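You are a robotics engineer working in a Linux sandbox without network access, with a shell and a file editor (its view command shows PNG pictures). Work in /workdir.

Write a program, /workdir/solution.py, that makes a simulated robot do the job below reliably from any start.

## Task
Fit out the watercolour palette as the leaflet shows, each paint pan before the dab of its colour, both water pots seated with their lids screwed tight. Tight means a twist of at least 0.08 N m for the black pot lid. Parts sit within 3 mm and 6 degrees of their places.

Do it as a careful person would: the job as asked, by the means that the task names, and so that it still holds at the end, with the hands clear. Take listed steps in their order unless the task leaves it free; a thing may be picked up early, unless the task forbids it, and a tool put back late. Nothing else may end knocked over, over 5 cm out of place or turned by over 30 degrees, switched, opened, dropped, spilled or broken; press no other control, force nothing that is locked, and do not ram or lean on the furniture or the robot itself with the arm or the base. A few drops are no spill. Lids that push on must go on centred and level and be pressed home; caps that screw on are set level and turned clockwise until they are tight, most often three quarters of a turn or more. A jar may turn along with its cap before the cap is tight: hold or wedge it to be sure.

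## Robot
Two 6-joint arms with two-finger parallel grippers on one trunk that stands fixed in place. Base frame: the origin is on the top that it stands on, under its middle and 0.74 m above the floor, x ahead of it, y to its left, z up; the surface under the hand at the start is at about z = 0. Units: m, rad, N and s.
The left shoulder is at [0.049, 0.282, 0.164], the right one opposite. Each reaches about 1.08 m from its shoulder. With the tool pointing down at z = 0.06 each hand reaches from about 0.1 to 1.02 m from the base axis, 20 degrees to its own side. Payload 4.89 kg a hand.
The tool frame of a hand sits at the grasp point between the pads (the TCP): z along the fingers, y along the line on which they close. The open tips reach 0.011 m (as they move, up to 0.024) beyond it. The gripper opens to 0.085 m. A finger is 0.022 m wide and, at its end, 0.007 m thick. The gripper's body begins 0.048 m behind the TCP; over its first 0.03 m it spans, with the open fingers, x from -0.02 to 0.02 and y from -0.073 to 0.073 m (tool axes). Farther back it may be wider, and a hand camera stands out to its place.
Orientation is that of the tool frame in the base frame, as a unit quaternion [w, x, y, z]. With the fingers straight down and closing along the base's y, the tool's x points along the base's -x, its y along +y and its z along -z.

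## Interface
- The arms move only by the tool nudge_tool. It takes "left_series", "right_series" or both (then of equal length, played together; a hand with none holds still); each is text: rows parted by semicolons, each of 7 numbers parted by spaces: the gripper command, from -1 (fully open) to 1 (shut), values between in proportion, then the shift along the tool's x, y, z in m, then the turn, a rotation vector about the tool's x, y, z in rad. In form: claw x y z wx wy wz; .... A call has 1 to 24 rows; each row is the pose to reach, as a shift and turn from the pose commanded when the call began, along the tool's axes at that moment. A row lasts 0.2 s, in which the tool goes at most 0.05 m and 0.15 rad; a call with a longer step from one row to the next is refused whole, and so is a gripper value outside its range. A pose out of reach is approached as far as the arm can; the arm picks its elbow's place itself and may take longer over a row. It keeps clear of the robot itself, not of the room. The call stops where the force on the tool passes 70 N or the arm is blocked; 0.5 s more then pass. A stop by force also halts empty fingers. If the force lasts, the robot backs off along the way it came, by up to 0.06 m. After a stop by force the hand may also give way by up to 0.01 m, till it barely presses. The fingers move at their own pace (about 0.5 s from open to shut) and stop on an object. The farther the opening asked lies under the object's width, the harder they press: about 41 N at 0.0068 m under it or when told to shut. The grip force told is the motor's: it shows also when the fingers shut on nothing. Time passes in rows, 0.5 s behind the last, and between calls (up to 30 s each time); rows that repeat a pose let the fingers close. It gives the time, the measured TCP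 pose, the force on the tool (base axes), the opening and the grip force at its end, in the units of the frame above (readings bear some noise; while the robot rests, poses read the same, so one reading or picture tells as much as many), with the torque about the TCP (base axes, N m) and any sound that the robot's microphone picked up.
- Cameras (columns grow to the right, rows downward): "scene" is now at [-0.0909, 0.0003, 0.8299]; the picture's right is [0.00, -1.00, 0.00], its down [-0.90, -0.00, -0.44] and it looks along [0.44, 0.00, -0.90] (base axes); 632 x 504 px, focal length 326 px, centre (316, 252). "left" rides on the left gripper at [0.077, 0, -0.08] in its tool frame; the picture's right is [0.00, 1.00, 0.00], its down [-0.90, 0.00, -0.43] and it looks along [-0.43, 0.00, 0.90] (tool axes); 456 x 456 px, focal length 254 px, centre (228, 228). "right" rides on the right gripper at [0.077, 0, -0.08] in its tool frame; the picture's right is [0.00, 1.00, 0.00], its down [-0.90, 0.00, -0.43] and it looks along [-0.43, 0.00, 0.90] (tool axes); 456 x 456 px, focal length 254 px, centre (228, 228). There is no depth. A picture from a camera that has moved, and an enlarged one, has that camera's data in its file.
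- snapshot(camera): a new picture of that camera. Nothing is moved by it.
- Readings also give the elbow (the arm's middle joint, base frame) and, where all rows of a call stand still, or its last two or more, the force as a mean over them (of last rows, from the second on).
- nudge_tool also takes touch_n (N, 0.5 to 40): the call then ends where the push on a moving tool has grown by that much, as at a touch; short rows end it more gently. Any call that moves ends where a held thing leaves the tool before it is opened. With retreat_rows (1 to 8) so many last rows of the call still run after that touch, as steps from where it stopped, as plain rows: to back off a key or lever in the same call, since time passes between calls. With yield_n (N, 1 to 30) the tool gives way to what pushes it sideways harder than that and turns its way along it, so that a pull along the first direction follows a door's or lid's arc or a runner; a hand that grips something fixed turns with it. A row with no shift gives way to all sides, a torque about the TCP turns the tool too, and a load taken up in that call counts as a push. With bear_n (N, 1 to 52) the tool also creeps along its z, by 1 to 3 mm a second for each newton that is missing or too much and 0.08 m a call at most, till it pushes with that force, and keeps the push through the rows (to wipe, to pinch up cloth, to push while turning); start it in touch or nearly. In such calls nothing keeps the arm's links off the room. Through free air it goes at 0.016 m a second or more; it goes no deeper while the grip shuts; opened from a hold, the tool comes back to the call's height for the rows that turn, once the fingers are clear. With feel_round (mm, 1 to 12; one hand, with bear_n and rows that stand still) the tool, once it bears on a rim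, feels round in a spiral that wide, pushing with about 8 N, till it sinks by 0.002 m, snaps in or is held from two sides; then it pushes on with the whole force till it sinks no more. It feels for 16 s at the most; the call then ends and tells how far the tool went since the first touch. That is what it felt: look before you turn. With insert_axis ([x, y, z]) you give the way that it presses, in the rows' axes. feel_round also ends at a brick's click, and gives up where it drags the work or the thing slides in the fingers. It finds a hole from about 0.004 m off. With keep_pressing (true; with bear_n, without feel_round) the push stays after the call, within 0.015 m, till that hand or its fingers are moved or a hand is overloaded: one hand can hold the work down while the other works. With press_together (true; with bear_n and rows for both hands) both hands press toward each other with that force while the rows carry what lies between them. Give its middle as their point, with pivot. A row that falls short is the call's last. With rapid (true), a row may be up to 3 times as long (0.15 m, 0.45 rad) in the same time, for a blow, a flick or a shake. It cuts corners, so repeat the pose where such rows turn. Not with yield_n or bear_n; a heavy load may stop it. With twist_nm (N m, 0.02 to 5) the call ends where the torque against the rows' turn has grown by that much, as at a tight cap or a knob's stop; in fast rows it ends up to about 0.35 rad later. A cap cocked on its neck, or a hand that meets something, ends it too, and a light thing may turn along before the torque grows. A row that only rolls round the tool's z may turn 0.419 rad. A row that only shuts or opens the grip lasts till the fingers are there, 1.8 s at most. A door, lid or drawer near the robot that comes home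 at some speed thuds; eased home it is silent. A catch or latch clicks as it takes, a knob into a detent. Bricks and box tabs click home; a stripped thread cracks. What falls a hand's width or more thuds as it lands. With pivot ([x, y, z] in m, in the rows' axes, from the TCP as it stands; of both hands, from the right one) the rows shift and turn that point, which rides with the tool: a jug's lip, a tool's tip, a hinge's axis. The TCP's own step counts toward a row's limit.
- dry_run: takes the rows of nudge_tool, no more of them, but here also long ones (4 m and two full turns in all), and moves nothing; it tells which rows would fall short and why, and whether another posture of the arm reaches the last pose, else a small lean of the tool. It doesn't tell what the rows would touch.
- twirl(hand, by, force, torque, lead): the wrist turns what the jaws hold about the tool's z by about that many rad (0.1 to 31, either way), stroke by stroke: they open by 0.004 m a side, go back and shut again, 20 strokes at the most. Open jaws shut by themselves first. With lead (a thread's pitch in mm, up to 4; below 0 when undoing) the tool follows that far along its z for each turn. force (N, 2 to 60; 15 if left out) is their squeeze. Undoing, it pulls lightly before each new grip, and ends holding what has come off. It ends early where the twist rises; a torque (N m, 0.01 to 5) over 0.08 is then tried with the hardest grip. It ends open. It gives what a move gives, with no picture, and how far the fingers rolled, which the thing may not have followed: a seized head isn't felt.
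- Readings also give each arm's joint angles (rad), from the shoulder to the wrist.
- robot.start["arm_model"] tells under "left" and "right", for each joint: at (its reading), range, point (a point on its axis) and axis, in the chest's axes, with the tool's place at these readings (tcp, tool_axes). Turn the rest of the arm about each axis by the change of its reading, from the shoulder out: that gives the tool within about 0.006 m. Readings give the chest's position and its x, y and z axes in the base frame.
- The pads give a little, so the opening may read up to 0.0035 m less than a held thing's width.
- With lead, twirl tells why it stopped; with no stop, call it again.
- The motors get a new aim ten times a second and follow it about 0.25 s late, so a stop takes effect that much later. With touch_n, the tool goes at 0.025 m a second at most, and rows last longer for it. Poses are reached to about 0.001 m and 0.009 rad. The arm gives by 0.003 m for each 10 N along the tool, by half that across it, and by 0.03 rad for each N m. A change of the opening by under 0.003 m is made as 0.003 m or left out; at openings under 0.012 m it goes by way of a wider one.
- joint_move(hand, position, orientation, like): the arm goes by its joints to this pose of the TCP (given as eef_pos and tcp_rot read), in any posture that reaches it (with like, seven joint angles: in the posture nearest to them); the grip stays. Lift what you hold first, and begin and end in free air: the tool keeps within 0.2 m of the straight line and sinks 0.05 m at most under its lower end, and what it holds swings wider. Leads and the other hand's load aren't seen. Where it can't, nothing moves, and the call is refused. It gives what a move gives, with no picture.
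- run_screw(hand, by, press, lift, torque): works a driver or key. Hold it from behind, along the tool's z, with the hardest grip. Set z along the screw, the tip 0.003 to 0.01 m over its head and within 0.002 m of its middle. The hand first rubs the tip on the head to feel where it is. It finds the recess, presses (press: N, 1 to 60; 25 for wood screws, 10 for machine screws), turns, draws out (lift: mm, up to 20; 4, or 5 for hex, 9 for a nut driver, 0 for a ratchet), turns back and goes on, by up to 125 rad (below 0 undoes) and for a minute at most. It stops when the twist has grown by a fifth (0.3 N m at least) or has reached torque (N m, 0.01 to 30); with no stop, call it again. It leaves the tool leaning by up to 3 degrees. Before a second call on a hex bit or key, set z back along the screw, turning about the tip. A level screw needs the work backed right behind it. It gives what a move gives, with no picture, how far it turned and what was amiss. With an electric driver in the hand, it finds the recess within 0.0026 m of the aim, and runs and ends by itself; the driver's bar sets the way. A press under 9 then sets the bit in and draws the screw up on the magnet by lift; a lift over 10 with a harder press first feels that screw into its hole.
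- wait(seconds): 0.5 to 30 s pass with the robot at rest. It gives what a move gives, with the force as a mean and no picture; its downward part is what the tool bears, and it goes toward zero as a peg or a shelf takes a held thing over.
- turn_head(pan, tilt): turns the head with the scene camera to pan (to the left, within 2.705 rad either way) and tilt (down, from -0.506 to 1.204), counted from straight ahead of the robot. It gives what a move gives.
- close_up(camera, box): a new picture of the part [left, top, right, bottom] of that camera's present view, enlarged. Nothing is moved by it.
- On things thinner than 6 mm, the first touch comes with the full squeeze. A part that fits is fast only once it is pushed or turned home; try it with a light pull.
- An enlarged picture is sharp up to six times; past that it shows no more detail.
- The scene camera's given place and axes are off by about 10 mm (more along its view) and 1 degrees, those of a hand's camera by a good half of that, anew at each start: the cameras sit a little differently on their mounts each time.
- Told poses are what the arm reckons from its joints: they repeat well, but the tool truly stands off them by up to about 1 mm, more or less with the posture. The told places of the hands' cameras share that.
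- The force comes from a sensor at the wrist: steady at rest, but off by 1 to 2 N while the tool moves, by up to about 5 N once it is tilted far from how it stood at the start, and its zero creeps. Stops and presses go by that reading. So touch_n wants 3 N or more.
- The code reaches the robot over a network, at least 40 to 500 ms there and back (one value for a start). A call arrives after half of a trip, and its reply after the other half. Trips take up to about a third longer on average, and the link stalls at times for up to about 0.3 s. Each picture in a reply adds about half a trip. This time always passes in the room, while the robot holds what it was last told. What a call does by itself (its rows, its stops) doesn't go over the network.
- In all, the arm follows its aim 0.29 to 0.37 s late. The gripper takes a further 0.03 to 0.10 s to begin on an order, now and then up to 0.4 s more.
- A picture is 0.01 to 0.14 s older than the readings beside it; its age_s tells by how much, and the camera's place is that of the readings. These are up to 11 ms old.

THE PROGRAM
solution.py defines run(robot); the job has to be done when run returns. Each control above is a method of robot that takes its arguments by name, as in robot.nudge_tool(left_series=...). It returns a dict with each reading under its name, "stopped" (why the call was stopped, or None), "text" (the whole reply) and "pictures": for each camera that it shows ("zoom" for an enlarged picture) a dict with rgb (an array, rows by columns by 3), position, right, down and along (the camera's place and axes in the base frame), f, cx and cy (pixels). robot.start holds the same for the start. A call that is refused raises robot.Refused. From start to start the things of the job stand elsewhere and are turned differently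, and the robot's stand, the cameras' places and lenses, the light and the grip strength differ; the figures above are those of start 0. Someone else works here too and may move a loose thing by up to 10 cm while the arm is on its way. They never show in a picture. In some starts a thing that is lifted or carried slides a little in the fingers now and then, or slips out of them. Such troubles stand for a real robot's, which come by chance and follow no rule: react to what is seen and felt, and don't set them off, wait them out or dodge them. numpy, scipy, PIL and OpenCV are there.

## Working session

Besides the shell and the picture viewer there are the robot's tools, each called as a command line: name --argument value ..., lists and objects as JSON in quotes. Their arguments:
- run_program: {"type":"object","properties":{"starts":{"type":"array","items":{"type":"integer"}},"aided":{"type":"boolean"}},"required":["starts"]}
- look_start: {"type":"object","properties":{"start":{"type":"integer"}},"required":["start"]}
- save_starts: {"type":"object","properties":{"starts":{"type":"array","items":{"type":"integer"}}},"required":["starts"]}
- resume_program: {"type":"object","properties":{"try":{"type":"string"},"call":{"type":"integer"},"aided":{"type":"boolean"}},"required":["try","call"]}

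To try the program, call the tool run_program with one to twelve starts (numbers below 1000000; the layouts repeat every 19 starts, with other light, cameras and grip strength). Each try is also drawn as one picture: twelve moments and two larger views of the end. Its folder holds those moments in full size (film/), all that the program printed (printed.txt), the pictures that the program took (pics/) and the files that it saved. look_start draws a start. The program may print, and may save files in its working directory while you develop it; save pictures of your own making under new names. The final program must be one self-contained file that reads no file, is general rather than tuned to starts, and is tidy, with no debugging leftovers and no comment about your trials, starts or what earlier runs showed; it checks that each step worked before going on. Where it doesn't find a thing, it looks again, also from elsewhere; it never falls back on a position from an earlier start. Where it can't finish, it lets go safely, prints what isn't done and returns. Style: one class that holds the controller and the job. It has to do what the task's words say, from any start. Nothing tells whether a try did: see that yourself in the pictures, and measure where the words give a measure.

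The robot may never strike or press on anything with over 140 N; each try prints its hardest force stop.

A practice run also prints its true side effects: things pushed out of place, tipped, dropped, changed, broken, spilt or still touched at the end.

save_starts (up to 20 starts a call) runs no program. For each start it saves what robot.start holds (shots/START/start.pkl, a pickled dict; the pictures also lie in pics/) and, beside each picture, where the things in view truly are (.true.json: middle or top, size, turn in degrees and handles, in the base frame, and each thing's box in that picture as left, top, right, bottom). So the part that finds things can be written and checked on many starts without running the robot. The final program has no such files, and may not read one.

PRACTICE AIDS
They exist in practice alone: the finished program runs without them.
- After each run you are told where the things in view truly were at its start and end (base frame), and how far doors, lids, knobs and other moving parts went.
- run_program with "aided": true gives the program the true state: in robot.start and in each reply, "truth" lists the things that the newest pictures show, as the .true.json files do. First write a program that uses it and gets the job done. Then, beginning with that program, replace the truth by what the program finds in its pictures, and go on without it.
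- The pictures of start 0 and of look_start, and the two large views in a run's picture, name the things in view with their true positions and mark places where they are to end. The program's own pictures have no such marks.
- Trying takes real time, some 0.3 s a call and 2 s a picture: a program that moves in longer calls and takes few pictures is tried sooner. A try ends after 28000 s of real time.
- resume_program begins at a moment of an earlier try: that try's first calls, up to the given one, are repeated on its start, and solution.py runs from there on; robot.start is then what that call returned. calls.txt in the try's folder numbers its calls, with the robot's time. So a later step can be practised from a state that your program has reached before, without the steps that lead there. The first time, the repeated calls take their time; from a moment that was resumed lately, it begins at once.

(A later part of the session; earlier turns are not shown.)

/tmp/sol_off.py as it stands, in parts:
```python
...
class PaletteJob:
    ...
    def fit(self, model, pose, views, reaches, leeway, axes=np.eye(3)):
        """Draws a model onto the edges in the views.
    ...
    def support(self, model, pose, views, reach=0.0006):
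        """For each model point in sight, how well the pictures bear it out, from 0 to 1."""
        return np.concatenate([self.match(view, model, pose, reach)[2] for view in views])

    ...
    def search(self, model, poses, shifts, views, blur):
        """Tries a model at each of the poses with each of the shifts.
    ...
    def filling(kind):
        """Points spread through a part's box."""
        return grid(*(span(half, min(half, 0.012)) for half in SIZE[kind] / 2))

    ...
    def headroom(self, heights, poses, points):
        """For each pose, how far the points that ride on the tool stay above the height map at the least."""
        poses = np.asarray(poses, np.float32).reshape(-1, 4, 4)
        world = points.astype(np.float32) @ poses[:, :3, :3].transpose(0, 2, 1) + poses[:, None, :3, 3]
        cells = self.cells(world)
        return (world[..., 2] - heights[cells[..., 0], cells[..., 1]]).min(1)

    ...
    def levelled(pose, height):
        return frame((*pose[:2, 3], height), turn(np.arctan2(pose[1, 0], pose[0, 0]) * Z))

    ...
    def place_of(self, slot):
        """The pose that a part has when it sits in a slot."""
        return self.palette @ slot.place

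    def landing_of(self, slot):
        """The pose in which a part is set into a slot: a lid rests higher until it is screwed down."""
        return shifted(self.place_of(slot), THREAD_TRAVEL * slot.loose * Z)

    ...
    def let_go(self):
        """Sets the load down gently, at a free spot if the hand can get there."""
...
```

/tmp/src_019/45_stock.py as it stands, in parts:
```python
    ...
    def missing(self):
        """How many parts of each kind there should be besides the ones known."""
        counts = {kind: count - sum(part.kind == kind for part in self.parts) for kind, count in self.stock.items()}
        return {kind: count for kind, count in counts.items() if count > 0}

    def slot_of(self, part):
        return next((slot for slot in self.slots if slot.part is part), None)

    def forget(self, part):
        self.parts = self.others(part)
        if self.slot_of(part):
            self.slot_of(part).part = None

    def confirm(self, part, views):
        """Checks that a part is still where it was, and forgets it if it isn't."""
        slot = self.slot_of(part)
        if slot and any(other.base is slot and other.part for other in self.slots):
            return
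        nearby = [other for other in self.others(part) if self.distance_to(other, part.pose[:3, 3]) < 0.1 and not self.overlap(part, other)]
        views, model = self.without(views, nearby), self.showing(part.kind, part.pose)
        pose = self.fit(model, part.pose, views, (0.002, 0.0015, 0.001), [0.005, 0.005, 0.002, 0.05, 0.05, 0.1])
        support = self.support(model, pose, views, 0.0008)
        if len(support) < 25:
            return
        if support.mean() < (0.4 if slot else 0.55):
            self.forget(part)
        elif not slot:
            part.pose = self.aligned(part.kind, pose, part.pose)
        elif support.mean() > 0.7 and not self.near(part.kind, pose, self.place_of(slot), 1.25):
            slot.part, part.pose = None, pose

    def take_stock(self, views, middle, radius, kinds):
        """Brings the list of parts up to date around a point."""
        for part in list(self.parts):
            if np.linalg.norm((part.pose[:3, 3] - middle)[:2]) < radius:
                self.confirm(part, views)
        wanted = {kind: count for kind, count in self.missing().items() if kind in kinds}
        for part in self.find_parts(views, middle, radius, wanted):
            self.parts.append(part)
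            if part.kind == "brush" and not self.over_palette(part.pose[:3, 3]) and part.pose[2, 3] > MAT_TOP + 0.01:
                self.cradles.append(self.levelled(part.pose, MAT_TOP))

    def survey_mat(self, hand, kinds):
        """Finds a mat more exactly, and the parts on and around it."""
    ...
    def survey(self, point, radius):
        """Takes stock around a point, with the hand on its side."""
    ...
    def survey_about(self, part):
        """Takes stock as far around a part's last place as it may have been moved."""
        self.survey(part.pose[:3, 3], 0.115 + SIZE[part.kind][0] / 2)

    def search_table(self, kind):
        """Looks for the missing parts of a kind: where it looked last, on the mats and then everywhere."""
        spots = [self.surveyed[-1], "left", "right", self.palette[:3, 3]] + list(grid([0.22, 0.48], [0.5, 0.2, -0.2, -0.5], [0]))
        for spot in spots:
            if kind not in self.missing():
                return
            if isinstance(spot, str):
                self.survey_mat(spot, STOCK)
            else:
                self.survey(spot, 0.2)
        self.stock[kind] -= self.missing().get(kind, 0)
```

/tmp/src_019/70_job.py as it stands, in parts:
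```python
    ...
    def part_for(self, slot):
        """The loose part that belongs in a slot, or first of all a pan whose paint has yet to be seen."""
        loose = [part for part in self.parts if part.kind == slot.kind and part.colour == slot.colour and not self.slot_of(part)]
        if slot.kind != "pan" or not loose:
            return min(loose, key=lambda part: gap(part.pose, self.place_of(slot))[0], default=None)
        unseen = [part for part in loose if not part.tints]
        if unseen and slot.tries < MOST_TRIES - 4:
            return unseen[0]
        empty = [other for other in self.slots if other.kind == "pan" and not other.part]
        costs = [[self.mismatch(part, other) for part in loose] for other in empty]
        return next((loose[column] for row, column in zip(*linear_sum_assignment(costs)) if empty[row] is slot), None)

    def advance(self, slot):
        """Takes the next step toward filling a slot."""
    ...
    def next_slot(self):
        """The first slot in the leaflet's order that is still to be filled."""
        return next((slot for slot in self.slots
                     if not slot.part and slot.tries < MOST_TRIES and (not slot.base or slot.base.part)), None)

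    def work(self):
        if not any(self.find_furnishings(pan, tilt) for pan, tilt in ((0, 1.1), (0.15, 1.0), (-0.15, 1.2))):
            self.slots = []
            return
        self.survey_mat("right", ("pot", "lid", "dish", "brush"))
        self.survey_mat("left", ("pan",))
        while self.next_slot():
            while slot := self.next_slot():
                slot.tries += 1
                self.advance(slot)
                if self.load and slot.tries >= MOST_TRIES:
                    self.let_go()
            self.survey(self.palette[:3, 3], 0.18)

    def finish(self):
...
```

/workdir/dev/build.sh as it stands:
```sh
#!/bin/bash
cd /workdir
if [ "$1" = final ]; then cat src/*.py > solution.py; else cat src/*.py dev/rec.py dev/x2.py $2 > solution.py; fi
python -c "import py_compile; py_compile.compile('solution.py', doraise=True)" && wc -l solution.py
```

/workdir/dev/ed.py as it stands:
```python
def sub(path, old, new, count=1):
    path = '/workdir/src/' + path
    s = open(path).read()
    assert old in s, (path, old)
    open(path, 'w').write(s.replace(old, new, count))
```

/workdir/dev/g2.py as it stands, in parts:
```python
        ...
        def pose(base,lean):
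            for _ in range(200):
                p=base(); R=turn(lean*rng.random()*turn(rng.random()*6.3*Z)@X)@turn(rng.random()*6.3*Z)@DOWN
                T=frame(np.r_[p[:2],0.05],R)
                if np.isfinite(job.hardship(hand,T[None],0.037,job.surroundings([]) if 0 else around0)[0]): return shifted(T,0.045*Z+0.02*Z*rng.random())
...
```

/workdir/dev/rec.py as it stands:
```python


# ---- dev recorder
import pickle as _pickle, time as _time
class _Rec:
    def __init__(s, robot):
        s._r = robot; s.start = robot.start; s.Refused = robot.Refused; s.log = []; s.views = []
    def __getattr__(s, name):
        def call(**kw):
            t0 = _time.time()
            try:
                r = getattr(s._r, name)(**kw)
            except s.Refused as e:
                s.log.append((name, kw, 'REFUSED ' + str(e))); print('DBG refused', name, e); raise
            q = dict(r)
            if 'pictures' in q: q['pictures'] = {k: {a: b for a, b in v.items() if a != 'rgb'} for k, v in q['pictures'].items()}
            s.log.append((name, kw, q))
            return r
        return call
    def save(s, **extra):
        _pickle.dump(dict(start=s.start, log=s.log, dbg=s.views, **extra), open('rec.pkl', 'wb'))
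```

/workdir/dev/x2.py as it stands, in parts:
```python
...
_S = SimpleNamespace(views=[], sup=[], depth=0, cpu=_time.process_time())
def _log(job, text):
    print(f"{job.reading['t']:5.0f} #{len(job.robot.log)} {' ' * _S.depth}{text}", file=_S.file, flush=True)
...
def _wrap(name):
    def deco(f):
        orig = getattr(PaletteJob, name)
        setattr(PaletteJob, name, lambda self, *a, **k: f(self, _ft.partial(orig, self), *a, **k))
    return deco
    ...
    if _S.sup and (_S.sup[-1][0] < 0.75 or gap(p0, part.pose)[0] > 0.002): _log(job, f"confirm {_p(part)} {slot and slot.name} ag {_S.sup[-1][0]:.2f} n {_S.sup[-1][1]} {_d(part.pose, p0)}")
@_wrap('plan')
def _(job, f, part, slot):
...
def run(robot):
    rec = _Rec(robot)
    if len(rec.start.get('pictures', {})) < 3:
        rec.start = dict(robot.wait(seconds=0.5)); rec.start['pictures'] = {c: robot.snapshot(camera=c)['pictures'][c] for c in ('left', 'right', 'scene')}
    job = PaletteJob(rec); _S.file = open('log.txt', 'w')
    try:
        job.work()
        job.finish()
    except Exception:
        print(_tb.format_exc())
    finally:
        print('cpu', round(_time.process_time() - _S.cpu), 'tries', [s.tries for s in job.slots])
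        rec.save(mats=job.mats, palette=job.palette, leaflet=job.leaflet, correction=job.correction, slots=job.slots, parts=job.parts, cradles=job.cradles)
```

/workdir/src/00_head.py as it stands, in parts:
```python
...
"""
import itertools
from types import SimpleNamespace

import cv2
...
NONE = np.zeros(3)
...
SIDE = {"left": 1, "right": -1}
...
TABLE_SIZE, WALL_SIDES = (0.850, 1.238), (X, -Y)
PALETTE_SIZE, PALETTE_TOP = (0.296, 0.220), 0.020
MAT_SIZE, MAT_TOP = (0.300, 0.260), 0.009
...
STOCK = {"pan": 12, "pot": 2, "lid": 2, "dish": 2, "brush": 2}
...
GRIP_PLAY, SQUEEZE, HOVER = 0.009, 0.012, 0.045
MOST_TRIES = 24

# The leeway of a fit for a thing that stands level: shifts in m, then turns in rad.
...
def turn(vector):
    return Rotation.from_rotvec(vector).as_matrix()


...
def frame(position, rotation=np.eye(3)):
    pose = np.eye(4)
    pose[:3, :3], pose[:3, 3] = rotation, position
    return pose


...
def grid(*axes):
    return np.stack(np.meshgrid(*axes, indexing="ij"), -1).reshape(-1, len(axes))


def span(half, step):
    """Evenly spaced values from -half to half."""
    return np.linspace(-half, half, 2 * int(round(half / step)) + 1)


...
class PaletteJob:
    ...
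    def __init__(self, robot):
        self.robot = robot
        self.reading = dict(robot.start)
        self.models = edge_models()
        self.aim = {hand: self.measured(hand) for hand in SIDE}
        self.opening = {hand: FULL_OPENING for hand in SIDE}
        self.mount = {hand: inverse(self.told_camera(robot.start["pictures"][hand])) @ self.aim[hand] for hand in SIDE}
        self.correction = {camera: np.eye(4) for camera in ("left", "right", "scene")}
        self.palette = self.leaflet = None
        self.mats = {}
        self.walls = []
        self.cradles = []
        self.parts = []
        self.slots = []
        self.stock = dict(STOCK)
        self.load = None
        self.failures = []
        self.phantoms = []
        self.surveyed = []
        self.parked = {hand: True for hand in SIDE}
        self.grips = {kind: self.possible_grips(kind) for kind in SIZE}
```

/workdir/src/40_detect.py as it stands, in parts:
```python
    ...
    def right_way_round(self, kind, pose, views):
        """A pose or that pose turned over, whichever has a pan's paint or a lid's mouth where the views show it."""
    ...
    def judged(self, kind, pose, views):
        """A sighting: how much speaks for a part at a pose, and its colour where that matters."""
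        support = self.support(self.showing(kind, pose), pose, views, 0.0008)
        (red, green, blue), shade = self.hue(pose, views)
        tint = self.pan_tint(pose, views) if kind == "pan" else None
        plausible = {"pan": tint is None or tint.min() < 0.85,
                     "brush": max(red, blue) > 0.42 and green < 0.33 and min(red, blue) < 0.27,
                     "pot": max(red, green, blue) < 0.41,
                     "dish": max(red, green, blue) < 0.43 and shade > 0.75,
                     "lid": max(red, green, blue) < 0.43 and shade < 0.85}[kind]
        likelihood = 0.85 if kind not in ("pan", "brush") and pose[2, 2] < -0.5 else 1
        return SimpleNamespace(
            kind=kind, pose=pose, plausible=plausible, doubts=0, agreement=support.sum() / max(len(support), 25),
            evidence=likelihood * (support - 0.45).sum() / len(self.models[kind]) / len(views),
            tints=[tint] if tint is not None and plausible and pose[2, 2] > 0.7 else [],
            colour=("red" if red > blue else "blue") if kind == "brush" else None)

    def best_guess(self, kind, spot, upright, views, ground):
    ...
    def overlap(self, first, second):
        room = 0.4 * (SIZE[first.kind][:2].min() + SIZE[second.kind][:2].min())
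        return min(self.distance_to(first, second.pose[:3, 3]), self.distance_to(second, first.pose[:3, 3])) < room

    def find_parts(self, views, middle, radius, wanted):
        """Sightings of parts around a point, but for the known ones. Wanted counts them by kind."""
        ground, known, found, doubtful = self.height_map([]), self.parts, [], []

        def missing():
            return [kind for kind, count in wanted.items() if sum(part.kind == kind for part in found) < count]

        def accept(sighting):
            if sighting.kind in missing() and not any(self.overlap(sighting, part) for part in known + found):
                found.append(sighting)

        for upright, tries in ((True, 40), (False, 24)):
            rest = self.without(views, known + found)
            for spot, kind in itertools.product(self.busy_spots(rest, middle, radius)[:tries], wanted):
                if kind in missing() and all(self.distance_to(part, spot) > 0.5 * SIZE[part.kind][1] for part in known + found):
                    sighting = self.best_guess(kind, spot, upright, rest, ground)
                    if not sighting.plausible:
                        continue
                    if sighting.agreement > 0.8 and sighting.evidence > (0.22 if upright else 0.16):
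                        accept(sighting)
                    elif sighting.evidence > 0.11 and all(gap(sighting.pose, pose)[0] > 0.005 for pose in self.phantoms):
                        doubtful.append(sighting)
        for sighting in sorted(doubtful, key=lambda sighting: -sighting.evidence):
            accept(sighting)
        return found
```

View /tmp/v.png

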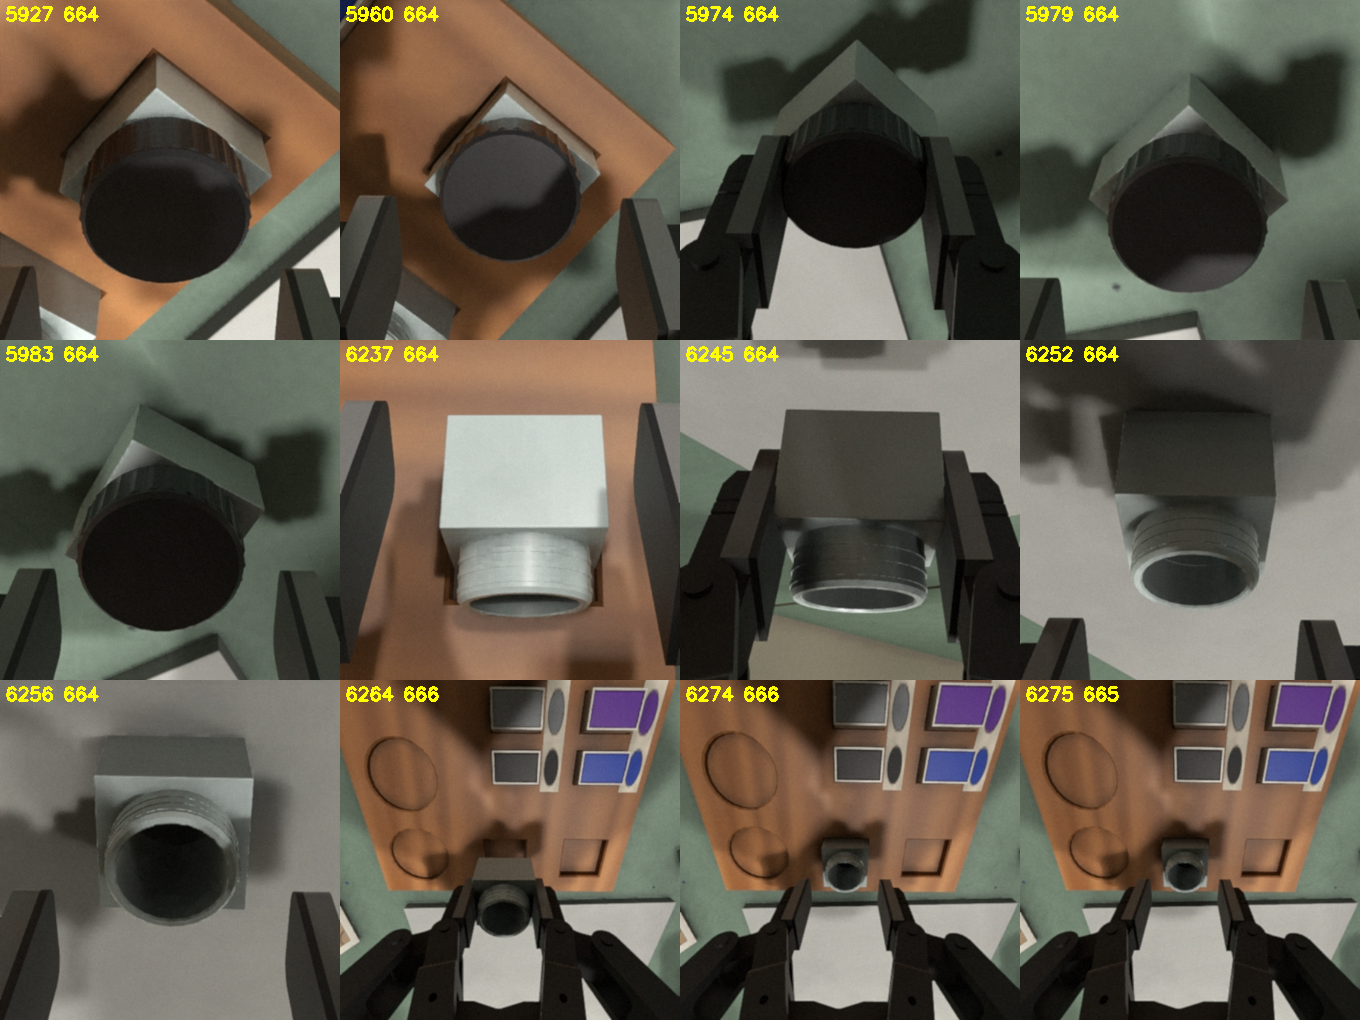

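```bash
cd /workdir; rm -rf runs/020_start108/pics; export OMP_NUM_THREADS=1 OPENBLAS_NUM_THREADS=1; python - <<'E'
exec(open('/workdir/dev/ed.py').read())
sub('00_head.py','MOST_TRIES = 24\n','MOST_TRIES, ROUNDS = 16, 3\n')
# sightings: sure or doubtful, and never sunk in the furnishings
sub('40_detect.py','''        likelihood = 0.85 if kind not in ("pan", "brush") and pose[2, 2] < -0.5 else 1
        return SimpleNamespace(
            kind=kind, pose=pose, plausible=plausible, doubts=0, agreement=support.sum() / max(len(support), 25),
            evidence=likelihood * (support - 0.45).sum() / len(self.models[kind]) / len(views),
''','''        likelihood = 0.85 if kind not in ("pan", "brush") and pose[2, 2] < -0.5 else 1
        agreement = support.sum() / max(len(support), 25)
        evidence = likelihood * (support - 0.45).sum() / len(self.models[kind]) / len(views)
        return SimpleNamespace(
            kind=kind, pose=pose, plausible=plausible, agreement=agreement, evidence=evidence, doubts=0,
            sure=agreement > 0.8 and evidence > (0.22 if pose[2, 2] > 0.97 else 0.16),
''')
sub('40_detect.py','''                    if not sighting.plausible:
                        continue
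                    if sighting.agreement > 0.8 and sighting.evidence > (0.22 if upright else 0.16):
''','''                    if not sighting.plausible or self.headroom(ground, sighting.pose, 0.6 * self.filling(kind))[0] < -0.009:
                        continue
                    if sighting.sure and (sighting.evidence > 0.22 or not upright):
''')
E
grep -n "sure" src/*.py | cut -c1-170; grep -H "STOCK" runs/01[6-9]_*/log.txt | grep -oE "'[a-z]+@[^']*'" | grep ag | awk '{print $(NF-4), $(NF-2), $NF, $1}' | sed "s/@.*//; s/'//g" | sort -k3,3n | head -20
```

```text
src/00_head.py:246:        self.aim = {hand: self.measured(hand) for hand in SIDE}
src/10_vision.py:15:        """Joins images, evening out their exposures."""
src/20_motion.py:3:    def measured(self, hand):
src/20_motion.py:33:            short = np.linalg.norm(self.measured(hand)[:3, 3] - now[-1][:3, 3]) > 0.01
src/20_motion.py:35:                self.aim[hand] = self.measured(hand)
src/20_motion.py:43:            before = self.measured(hand)
src/20_motion.py:45:            if np.abs(self.measured(hand) - before)[:3].max(0) @ (0.1, 0.1, 0.1, 1) < 0.0008:
src/20_motion.py:47:        self.aim[hand] = self.measured(hand)
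src/40_detect.py:115:            sure=agreement > 0.8 and evidence > (0.22 if pose[2, 2] > 0.97 else 0.16),
src/40_detect.py:167:                    if sighting.sure and (sighting.evidence > 0.22 or not upright):
src/60_handle.py:26:        return (self.measured(hand) - goal)[:3, 3] @ up
src/60_handle.py:106:        """Measures how the held part sits between the fingers. Returns whether it could.
src/60_handle.py:129:        """Measures the palette's pose from where the hand stands. Returns whether it was about where it was thought."""
src/60_handle.py:147:            if (self.measured(hand) - tool)[2, 3] > rim:
src/60_handle.py:149:        return (self.measured(hand) - tool)[2, 3] < max(rim or 0, 0.0025)
src/60_handle.py:153:        hand, pose = self.load.hand, self.measured(self.load.hand) @ inverse(self.load.grip)
src/60_handle.py:250:            level = self.measured(hand)[2, 3]
src/60_handle.py:253:            self.aim[hand] = self.measured(hand)
src/60_handle.py:256:            start = shifted(start, (self.measured(hand)[2, 3] - level) * Z)
src/60_handle.py:260:            self.play(hand, self.straight(self.measured(hand), shifted(start, 0.001 * Z), 0.01))
src/60_handle.py:272:        self.aim[hand] = self.measured(hand)
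89 0.80 0.15 pan
89 0.88 0.16 pan
89 0.86 0.18 pan
89 0.89 0.18 pan
90 0.83 0.18 pan
90 0.86 0.18 pan
90 0.92 0.18 pan
90 0.93 0.18 pan
89 0.87 0.19 pan
89 0.89 0.19 pan
90 0.86 0.19 pan
90 0.87 0.19 pan
90 0.89 0.19 pan
90 0.94 0.19 pan
89 0.90 0.20 pan
89 0.91 0.20 pan
3 0.77 0.23 lid
91 0.90 0.23 pan
5 0.82 0.26 lid
19 0.82 0.28 pan
```

```bash
cd /workdir; export OMP_NUM_THREADS=1 OPENBLAS_NUM_THREADS=1; python - <<'E'
exec(open('/workdir/dev/ed.py').read())
sub('40_detect.py','''        agreement = support.sum() / max(len(support), 25)
        evidence = likelihood * (support - 0.45).sum() / len(self.models[kind]) / len(views)
        return SimpleNamespace(
            kind=kind, pose=pose, plausible=plausible, agreement=agreement, evidence=evidence, doubts=0,
            sure=agreement > 0.8 and evidence > (0.22 if pose[2, 2] > 0.97 else 0.16),
''','''        agreement = support.sum() / max(len(support), 25)
        return SimpleNamespace(
            kind=kind, pose=pose, plausible=plausible, agreement=agreement, sure=agreement > 0.8, doubts=0,
            evidence=likelihood * (support - 0.45).sum() / len(self.models[kind]) / len(views),
''')
sub('40_detect.py','if sighting.sure and (sighting.evidence > 0.22 or not upright):','if sighting.sure and sighting.evidence > (0.22 if upright else 0.16):')
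sub('45_stock.py','''        """How many parts of each kind there should be besides the ones known."""
        counts = {kind: count - sum(part.kind == kind for part in self.parts) for kind, count in self.stock.items()}
        return {kind: count for kind, count in counts.items() if count > 0}
''','''        """How many parts of each kind there should be besides the ones known for sure."""
        counts = {kind: count - sum(part.kind == kind and part.sure for part in self.parts) for kind, count in self.stock.items()}
        return {kind: count for kind, count in counts.items() if count > 0}

    def doubtful(self, kind):
        """The parts of a kind that have only been made out faintly, the likeliest first."""
        return sorted((part for part in self.parts if part.kind == kind and not part.sure), key=lambda part: -part.evidence)
''')
sub('45_stock.py','''        slot = self.slot_of(part)
        if slot and any(other.base is slot and other.part for other in self.slots):
            return
''','''        slot = self.slot_of(part)
        if part.kind == "pot" and self.covered(part):
            return
''')
sub('45_stock.py','''    def confirm(self, part, views):
''','''    def covered(self, pot):
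        return any(part.kind == "lid" and self.overlap(part, pot) for part in self.parts)

    def find_lid_on(self, slot, views):
        """Notes a lid that lies on the pot of a slot, straight or askew."""
        guesses = [self.landing_of(slot) @ frame(NONE, turn(0.2 * axis)) for axis in (NONE, X, -X, Y, -Y)]
        guesses = self.search(self.models["lid"], guesses, grid(span(0.008, 0.002), span(0.008, 0.002), span(0.004, 0.004)), views, 0.0012)
        pose = self.fit(self.models["lid"], guesses[0], views, (0.003, 0.002, 0.0015, 0.001), [0.005, 0.005, 0.003, 0.1, 0.1, 0.2])
        sighting = self.judged("lid", self.right_way_round("lid", pose, views), views)
        if sighting.sure and sighting.plausible:
            self.parts.append(sighting)

    def confirm(self, part, views):
''')
sub('45_stock.py','''        for part in list(self.parts):
            if np.linalg.norm((part.pose[:3, 3] - middle)[:2]) < radius:
                self.confirm(part, views)
        wanted = {kind: count for kind, count in self.missing().items() if kind in kinds}
''','''        within = [part for part in self.parts if np.linalg.norm((part.pose[:3, 3] - middle)[:2]) < radius]
        for slot in self.slots:
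            if "lid" in self.missing() and slot.base and any(part is slot.base.part and not self.covered(part) for part in within):
                self.find_lid_on(slot, views)
        for part in within:
            if part.sure:
                self.confirm(part, views)
            else:
                self.forget(part)
        wanted = {kind: count for kind, count in self.missing().items() if kind in kinds}
''')
sub('45_stock.py','''                self.cradles.append(self.levelled(part.pose, MAT_TOP))
''','''                self.cradles.append(self.levelled(part.pose, MAT_TOP))
        self.parts = [part for part in self.parts if part.sure or part.kind in self.missing()]
''')
sub('45_stock.py','''        """Looks for the missing parts of a kind: where it looked last, on the mats and then everywhere."""
        spots = [self.surveyed[-1], "left", "right", self.palette[:3, 3]] + list(grid([0.22, 0.48], [0.5, 0.2, -0.2, -0.5], [0]))
        for spot in spots:
            if kind not in self.missing():
                return
            if isinstance(spot, str):
                self.survey_mat(spot, STOCK)
            else:
                self.survey(spot, 0.2)
        self.stock[kind] -= self.missing().get(kind, 0)
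''','''        """Looks for the missing parts of a kind, at the likeliest places first. Failing that, makes do with faint sightings."""
        looks = [partial(self.survey, part.pose[:3, 3], 0.06) for part in self.doubtful(kind)]
        looks += [partial(self.survey, self.surveyed[-1], 0.2)] + [partial(self.survey_mat, hand, STOCK) for hand in SIDE]
        looks += [partial(self.survey, spot, 0.2) for spot in (self.palette[:3, 3], *TABLE_SPOTS)]
        for look in looks:
            if kind in self.missing():
                look()
        for part in self.doubtful(kind):
            if kind in self.missing():
                part.sure = True
            else:
                self.forget(part)
        self.stock[kind] -= self.missing().get(kind, 0)
''')
sub('00_head.py','import itertools\n','import itertools\nfrom functools import partial\n')
sub('00_head.py','PALETTE_SIZE, PALETTE_TOP =','TABLE_SPOTS = [np.array([x, y, 0]) for x in (0.22, 0.48) for y in (0.5, 0.2, -0.2, -0.5)]\nPALETTE_SIZE, PALETTE_TOP =')
sub('70_job.py','if unseen and slot.tries < MOST_TRIES - 4:','if unseen and slot is self.slots[0] and slot.tries < MOST_TRIES - 5:')
sub('70_job.py','''            self.failures = []
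            self.survey_about(part)
''','''            self.failures = []
            slot.tries += 2
            self.survey_about(part)
''')
sub('70_job.py','''        while self.next_slot():
            while slot := self.next_slot():
                slot.tries += 1
                self.advance(slot)
                if self.load and slot.tries >= MOST_TRIES:
                    self.let_go()
            self.survey(self.palette[:3, 3], 0.18)
''','''        for _ in range(ROUNDS):
            self.fill_slots()
            self.survey(self.palette[:3, 3], 0.18)
            if all(slot.part for slot in self.slots):
                return
''')
sub('70_job.py','''    def work(self):
''','''    def fill_slots(self):
        """Works through the empty slots, with a limited number of tries for each."""
        self.stock = dict(STOCK)
        for slot in self.slots:
            slot.tries = 0
        while slot := self.next_slot():
            slot.tries += 1
            self.advance(slot)
            if self.load and slot.tries >= MOST_TRIES:
                self.let_go()

    def work(self):
''')
E
cat src/45_stock.py | sed -n 14,125p
```

```text
                views.append(self.hide_fingers(self.photo(hand, region, 2)))
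        return views

    def missing(self):
        """How many parts of each kind there should be besides the ones known for sure."""
        counts = {kind: count - sum(part.kind == kind and part.sure for part in self.parts) for kind, count in self.stock.items()}
        return {kind: count for kind, count in counts.items() if count > 0}

    def doubtful(self, kind):
        """The parts of a kind that have only been made out faintly, the likeliest first."""
        return sorted((part for part in self.parts if part.kind == kind and not part.sure), key=lambda part: -part.evidence)

    def slot_of(self, part):
        return next((slot for slot in self.slots if slot.part is part), None)

    def forget(self, part):
        self.parts = self.others(part)
        if self.slot_of(part):
            self.slot_of(part).part = None

    def covered(self, pot):
        return any(part.kind == "lid" and self.overlap(part, pot) for part in self.parts)

    def find_lid_on(self, slot, views):
        """Notes a lid that lies on the pot of a slot, straight or askew."""
        guesses = [self.landing_of(slot) @ frame(NONE, turn(0.2 * axis)) for axis in (NONE, X, -X, Y, -Y)]
        guesses = self.search(self.models["lid"], guesses, grid(span(0.008, 0.002), span(0.008, 0.002), span(0.004, 0.004)), views, 0.0012)
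        pose = self.fit(self.models["lid"], guesses[0], views, (0.003, 0.002, 0.0015, 0.001), [0.005, 0.005, 0.003, 0.1, 0.1, 0.2])
        sighting = self.judged("lid", self.right_way_round("lid", pose, views), views)
        if sighting.sure and sighting.plausible:
            self.parts.append(sighting)

    def confirm(self, part, views):
        """Checks that a part is still where it was, and forgets it if it isn't."""
        slot = self.slot_of(part)
        if part.kind == "pot" and self.covered(part):
            return
        nearby = [other for other in self.others(part) if self.distance_to(other, part.pose[:3, 3]) < 0.1 and not self.overlap(part, other)]
        views, model = self.without(views, nearby), self.showing(part.kind, part.pose)
        pose = self.fit(model, part.pose, views, (0.002, 0.0015, 0.001), [0.005, 0.005, 0.002, 0.05, 0.05, 0.1])
        support = self.support(model, pose, views, 0.0008)
        if len(support) < 25:
            return
        if support.mean() < (0.4 if slot else 0.55):
            self.forget(part)
        elif not slot:
            part.pose = self.aligned(part.kind, pose, part.pose)
        elif support.mean() > 0.7 and not self.near(part.kind, pose, self.place_of(slot), 1.25):
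            slot.part, part.pose = None, pose

    def take_stock(self, views, middle, radius, kinds):
        """Brings the list of parts up to date around a point."""
        within = [part for part in self.parts if np.linalg.norm((part.pose[:3, 3] - middle)[:2]) < radius]
        for slot in self.slots:
            if "lid" in self.missing() and slot.base and any(part is slot.base.part and not self.covered(part) for part in within):
                self.find_lid_on(slot, views)
        for part in within:
            if part.sure:
                self.confirm(part, views)
            else:
                self.forget(part)
        wanted = {kind: count for kind, count in self.missing().items() if kind in kinds}
        for part in self.find_parts(views, middle, radius, wanted):
            self.parts.append(part)
            if part.kind == "brush" and not self.over_palette(part.pose[:3, 3]) and part.pose[2, 3] > MAT_TOP + 0.01:
                self.cradles.append(self.levelled(part.pose, MAT_TOP))
        self.parts = [part for part in self.parts if part.sure or part.kind in self.missing()]

    def survey_mat(self, hand, kinds):
        """Finds a mat more exactly, and the parts on and around it."""
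        views = self.look_around(hand, self.mats[hand][:3, 3], 0.215)
        if len(views) < 2:
            return
        mat, score = self.find_flat("mat", self.mats[hand][:3, 3], (0.05, 0.05), span(0.5, 0.035), views)
        if score > 0.4:
            for view in views:
                view.pose = mat @ inverse(self.fit(self.models["mat"], mat, [view], (0.003, 0.002, 0.0015, 0.001), LEVEL)) @ view.pose
            self.mats[hand] = mat
        self.take_stock(views, self.mats[hand][:3, 3], 0.22, kinds)

    def survey(self, point, radius):
        """Takes stock around a point, with the hand on its side."""
        middle = point * (1, 1, 0) + MAT_TOP * Z
        hand = min(SIDE, key=lambda hand: 0.1 * self.parked[hand] - SIDE[hand] * (middle[1] - 0.03))
        views = self.look_around(hand, middle, radius)
        if len(views) > 1:
            self.follow_palette(hand, self.without(views, self.parts))
            self.take_stock(views, middle, radius, STOCK)

    def survey_about(self, part):
        """Takes stock as far around a part's last place as it may have been moved."""
        self.survey(part.pose[:3, 3], 0.115 + SIZE[part.kind][0] / 2)

    def search_table(self, kind):
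        """Looks for the missing parts of a kind, at the likeliest places first. Failing that, makes do with faint sightings."""
        looks = [partial(self.survey, part.pose[:3, 3], 0.06) for part in self.doubtful(kind)]
        looks += [partial(self.survey, self.surveyed[-1], 0.2)] + [partial(self.survey_mat, hand, STOCK) for hand in SIDE]
        looks += [partial(self.survey, spot, 0.2) for spot in (self.palette[:3, 3], *TABLE_SPOTS)]
        for look in looks:
            if kind in self.missing():
                look()
        for part in self.doubtful(kind):
            if kind in self.missing():
                part.sure = True
            else:
                self.forget(part)
        self.stock[kind] -= self.missing().get(kind, 0)
```

```bash
cd /workdir; export OMP_NUM_THREADS=1 OPENBLAS_NUM_THREADS=1; python - <<'E'
s=open('/workdir/dev/rec.py').read()
s=s.replace("            t0 = _time.time()\n","            if len(s.log) > _CAP: raise RuntimeError('dev cap on calls')\n")
s=s.replace("class _Rec:","_CAP = 1700\nclass _Rec:")
open('/workdir/dev/rec.py','w').write(s)
s=open('/workdir/dev/x2.py').read()
s=s.replace("""@_wrap('plan')""","""@_wrap('fill_slots')
def _(job, f):
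    f(); _log(job, f"ROUND tries {[s.tries for s in job.slots]}"); print('tries', [s.tries for s in job.slots])
@_wrap('plan')""")
s=s.replace("""print('cpu', round(_time.process_time() - _S.cpu), 'tries', [s.tries for s in job.slots])""","""print('cpu', round(_time.process_time() - _S.cpu))""")
open('/workdir/dev/x2.py','w').write(s)
open('/workdir/dev/y1.py','w').write('''
_CAP = 600
@_wrap('find_furnishings')
def _(job, f, *a):
    r = f(*a)
    for slot in job.slots[:14]:
        slot.part = SimpleNamespace(kind=slot.kind, pose=job.place_of(slot), sure=True, doubts=0, tints=[], colour=None, agreement=1, evidence=1)
        job.parts.append(slot.part)
    job.slots[14].loose = False
    return r
''')
E
dev/build.sh dev dev/y1.py
```

```text
1858 solution.py
```

resume_program --try "019_start108" --call 568 --aided true

```text
start 108: the program ran to its end; ended at 1426 s after 605 calls; force stops 0; side effects: pl lid1 is still touched; picture: runs/021_start108/film.png
truly, at the start (base frame, m): studio palette middle [0.379, -0.02, 0.018], turned 88.0 degrees; yellow paint pan middle [0.369, 0.262, 0.017], turned 168.0 degrees; orange paint pan middle [0.487, 0.178, 0.017], turned 121.0 degrees; red paint pan middle [0.398, 0.435, 0.008], turned -97.0 degrees; pink paint pan middle [0.502, 0.291, 0.017], turned -43.0 degrees; purple paint pan middle [0.373, 0.348, 0.017], turned 134.0 degrees; blue paint pan middle [0.318, 0.212, 0.017], turned 123.0 degrees; teal paint pan middle [0.209, 0.434, 0.008], turned -83.0 degrees; green paint pan middle [0.224, 0.384, 0.017], turned -84.0 degrees; beige paint pan middle [0.454, 0.244, 0.017], turned 109.0 degrees; brown paint pan middle [0.499, 0.401, 0.017], turned 139.0 degrees; grey paint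 pan middle [0.447, 0.305, 0.017], turned 131.0 degrees; black paint pan middle [0.379, 0.205, 0.017], turned 74.0 degrees; square water pot middle [0.465, -0.265, 0.028], turned 61.0 degrees; white mixing dish middle [0.441, -0.461, 0.018], turned -77.0 degrees; square water pot middle [0.312, -0.4, 0.028], turned -179.0 degrees
truly, at the end (base frame, m): studio palette middle [0.379, -0.021, 0.018], turned 88.0 degrees; yellow paint pan middle [0.302, -0.146, 0.023], turned 88.0 degrees; orange paint pan middle [0.304, -0.113, 0.023], turned 88.0 degrees; red paint pan middle [0.305, -0.079, 0.023], turned 88.0 degrees; pink paint pan middle [0.306, -0.047, 0.023], turned -92.0 degrees; purple paint pan middle [0.308, -0.014, 0.023], turned 88.0 degrees; blue paint pan middle [0.309, 0.019, 0.023], turned 88.0 degrees; teal paint pan middle [0.362, -0.148, 0.023], turned -92.0 degrees; green paint pan middle [0.364, -0.115, 0.023], turned 88.0 degrees; beige paint pan middle [0.365, -0.082, 0.023], turned 88.0 degrees; brown paint pan middle [0.366, -0.049, 0.023], turned 88.0 degrees; grey paint pan middle [0.368, -0.016, 0.023], turned 87.0 degrees; black paint pan middle [0.369, 0.017, 0.023], turned -92.0 degrees; square water pot middle [0.31, 0.094, 0.03], turned 177.0 degrees; white mixing dish middle [0.453, 0.021, 0.024], turned -18.0 degrees; square water pot middle [0.379, 0.091, 0.03], turned -92.0 degrees
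tries [0, 0, 0, 0, 0, 0, 0, 0, 0, 0, 0, 0, 0, 0, 1, 16, 2, 2, 2, 2]
Traceback (most recent call last):
  File "solution.py", line 1842, in run
    job.work()
    ~~~~~~~~^^
  File "solution.py", line 1682, in work
    self.fill_slots()
    ~~~~~~~~~~~~~~~^^
  File "solution.py", line 1747, in <lambda>
    setattr(PaletteJob, name, lambda self, *a, **k: f(self, _ft.partial(orig, self), *a, **k))
                                                    ~^^^^^^^^^^^^^^^^^^^^^^^^^^^^^^^^^^^^^^^^
  File "solution.py", line 1778, in _
    f(); _log(job, f"ROUND tries {[s.tries for s in job.slots]}"); print('tries', [s.tries for s in job.slots])
    ~^^
  File "solution.py", line 1671, in fill_slots
    self.advance(slot)
    ~~~~~~~~~~~~^^^^^^
  File "solution.py", line 1651, in advance
    self.put(move)
    ~~~~~~~~^^^^^^
  File "solution.py", line 1503, in put
    there = self.go(hand, shifted(move.goal @ load.grip, max(TALLEST_PART + 0.008 - bottom, 0.022) * Z))
  File "solution.py", line 1747, in <lambda>
    setattr(PaletteJob, name, lambda self, *a, **k: f(self, _ft.partial(orig, self), *a, **k))
                                                    ~^^^^^^^^^^^^^^^^^^^^^^^^^^^^^^^^^^^^^^^^
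  File "solution.py", line 1814, in _
    r = f(hand, goal, *a)
  File "solution.py", line 711, in go
    return self.travel(hand, goal, opening)
           ~~~~~~~~~~~^^^^^^^^^^^^^^^^^^^^^
  File "solution.py", line 721, in travel
    return self.play(hand, poses, opening) is None
           ~~~~~~~~~^^^^^^^^^^^^^^^^^^^^^^
  File "solution.py", line 1747, in <lambda>
    setattr(PaletteJob, name, lambda self, *a, **k: f(self, _ft.partial(orig, self), *a, **k))
                                                    ~^^^^^^^^^^^^^^^^^^^^^^^^^^^^^^^^^^^^^^^^
  File "solution.py", line 1806, in _
    p0 = job.measured(hand); t0 = job.reading['t']; r = f(hand, poses, opening, **k)
                                                        ~^^^^^^^^^^^^^^^^^^^^^^^^^^^
  File "solution.py", line 496, in play
    reply = self.robot.nudge_tool(**self.series(hand, now, self.opening[hand]), **options)
  File "solution.py", line 1718, in call
    if len(s.log) > _CAP: raise RuntimeError('dev cap on calls')
                          ^^^^^^^^^^^^^^^^^^^^^^^^^^^^^^^^^^^^^^
RuntimeError: dev cap on calls

cpu 73
```

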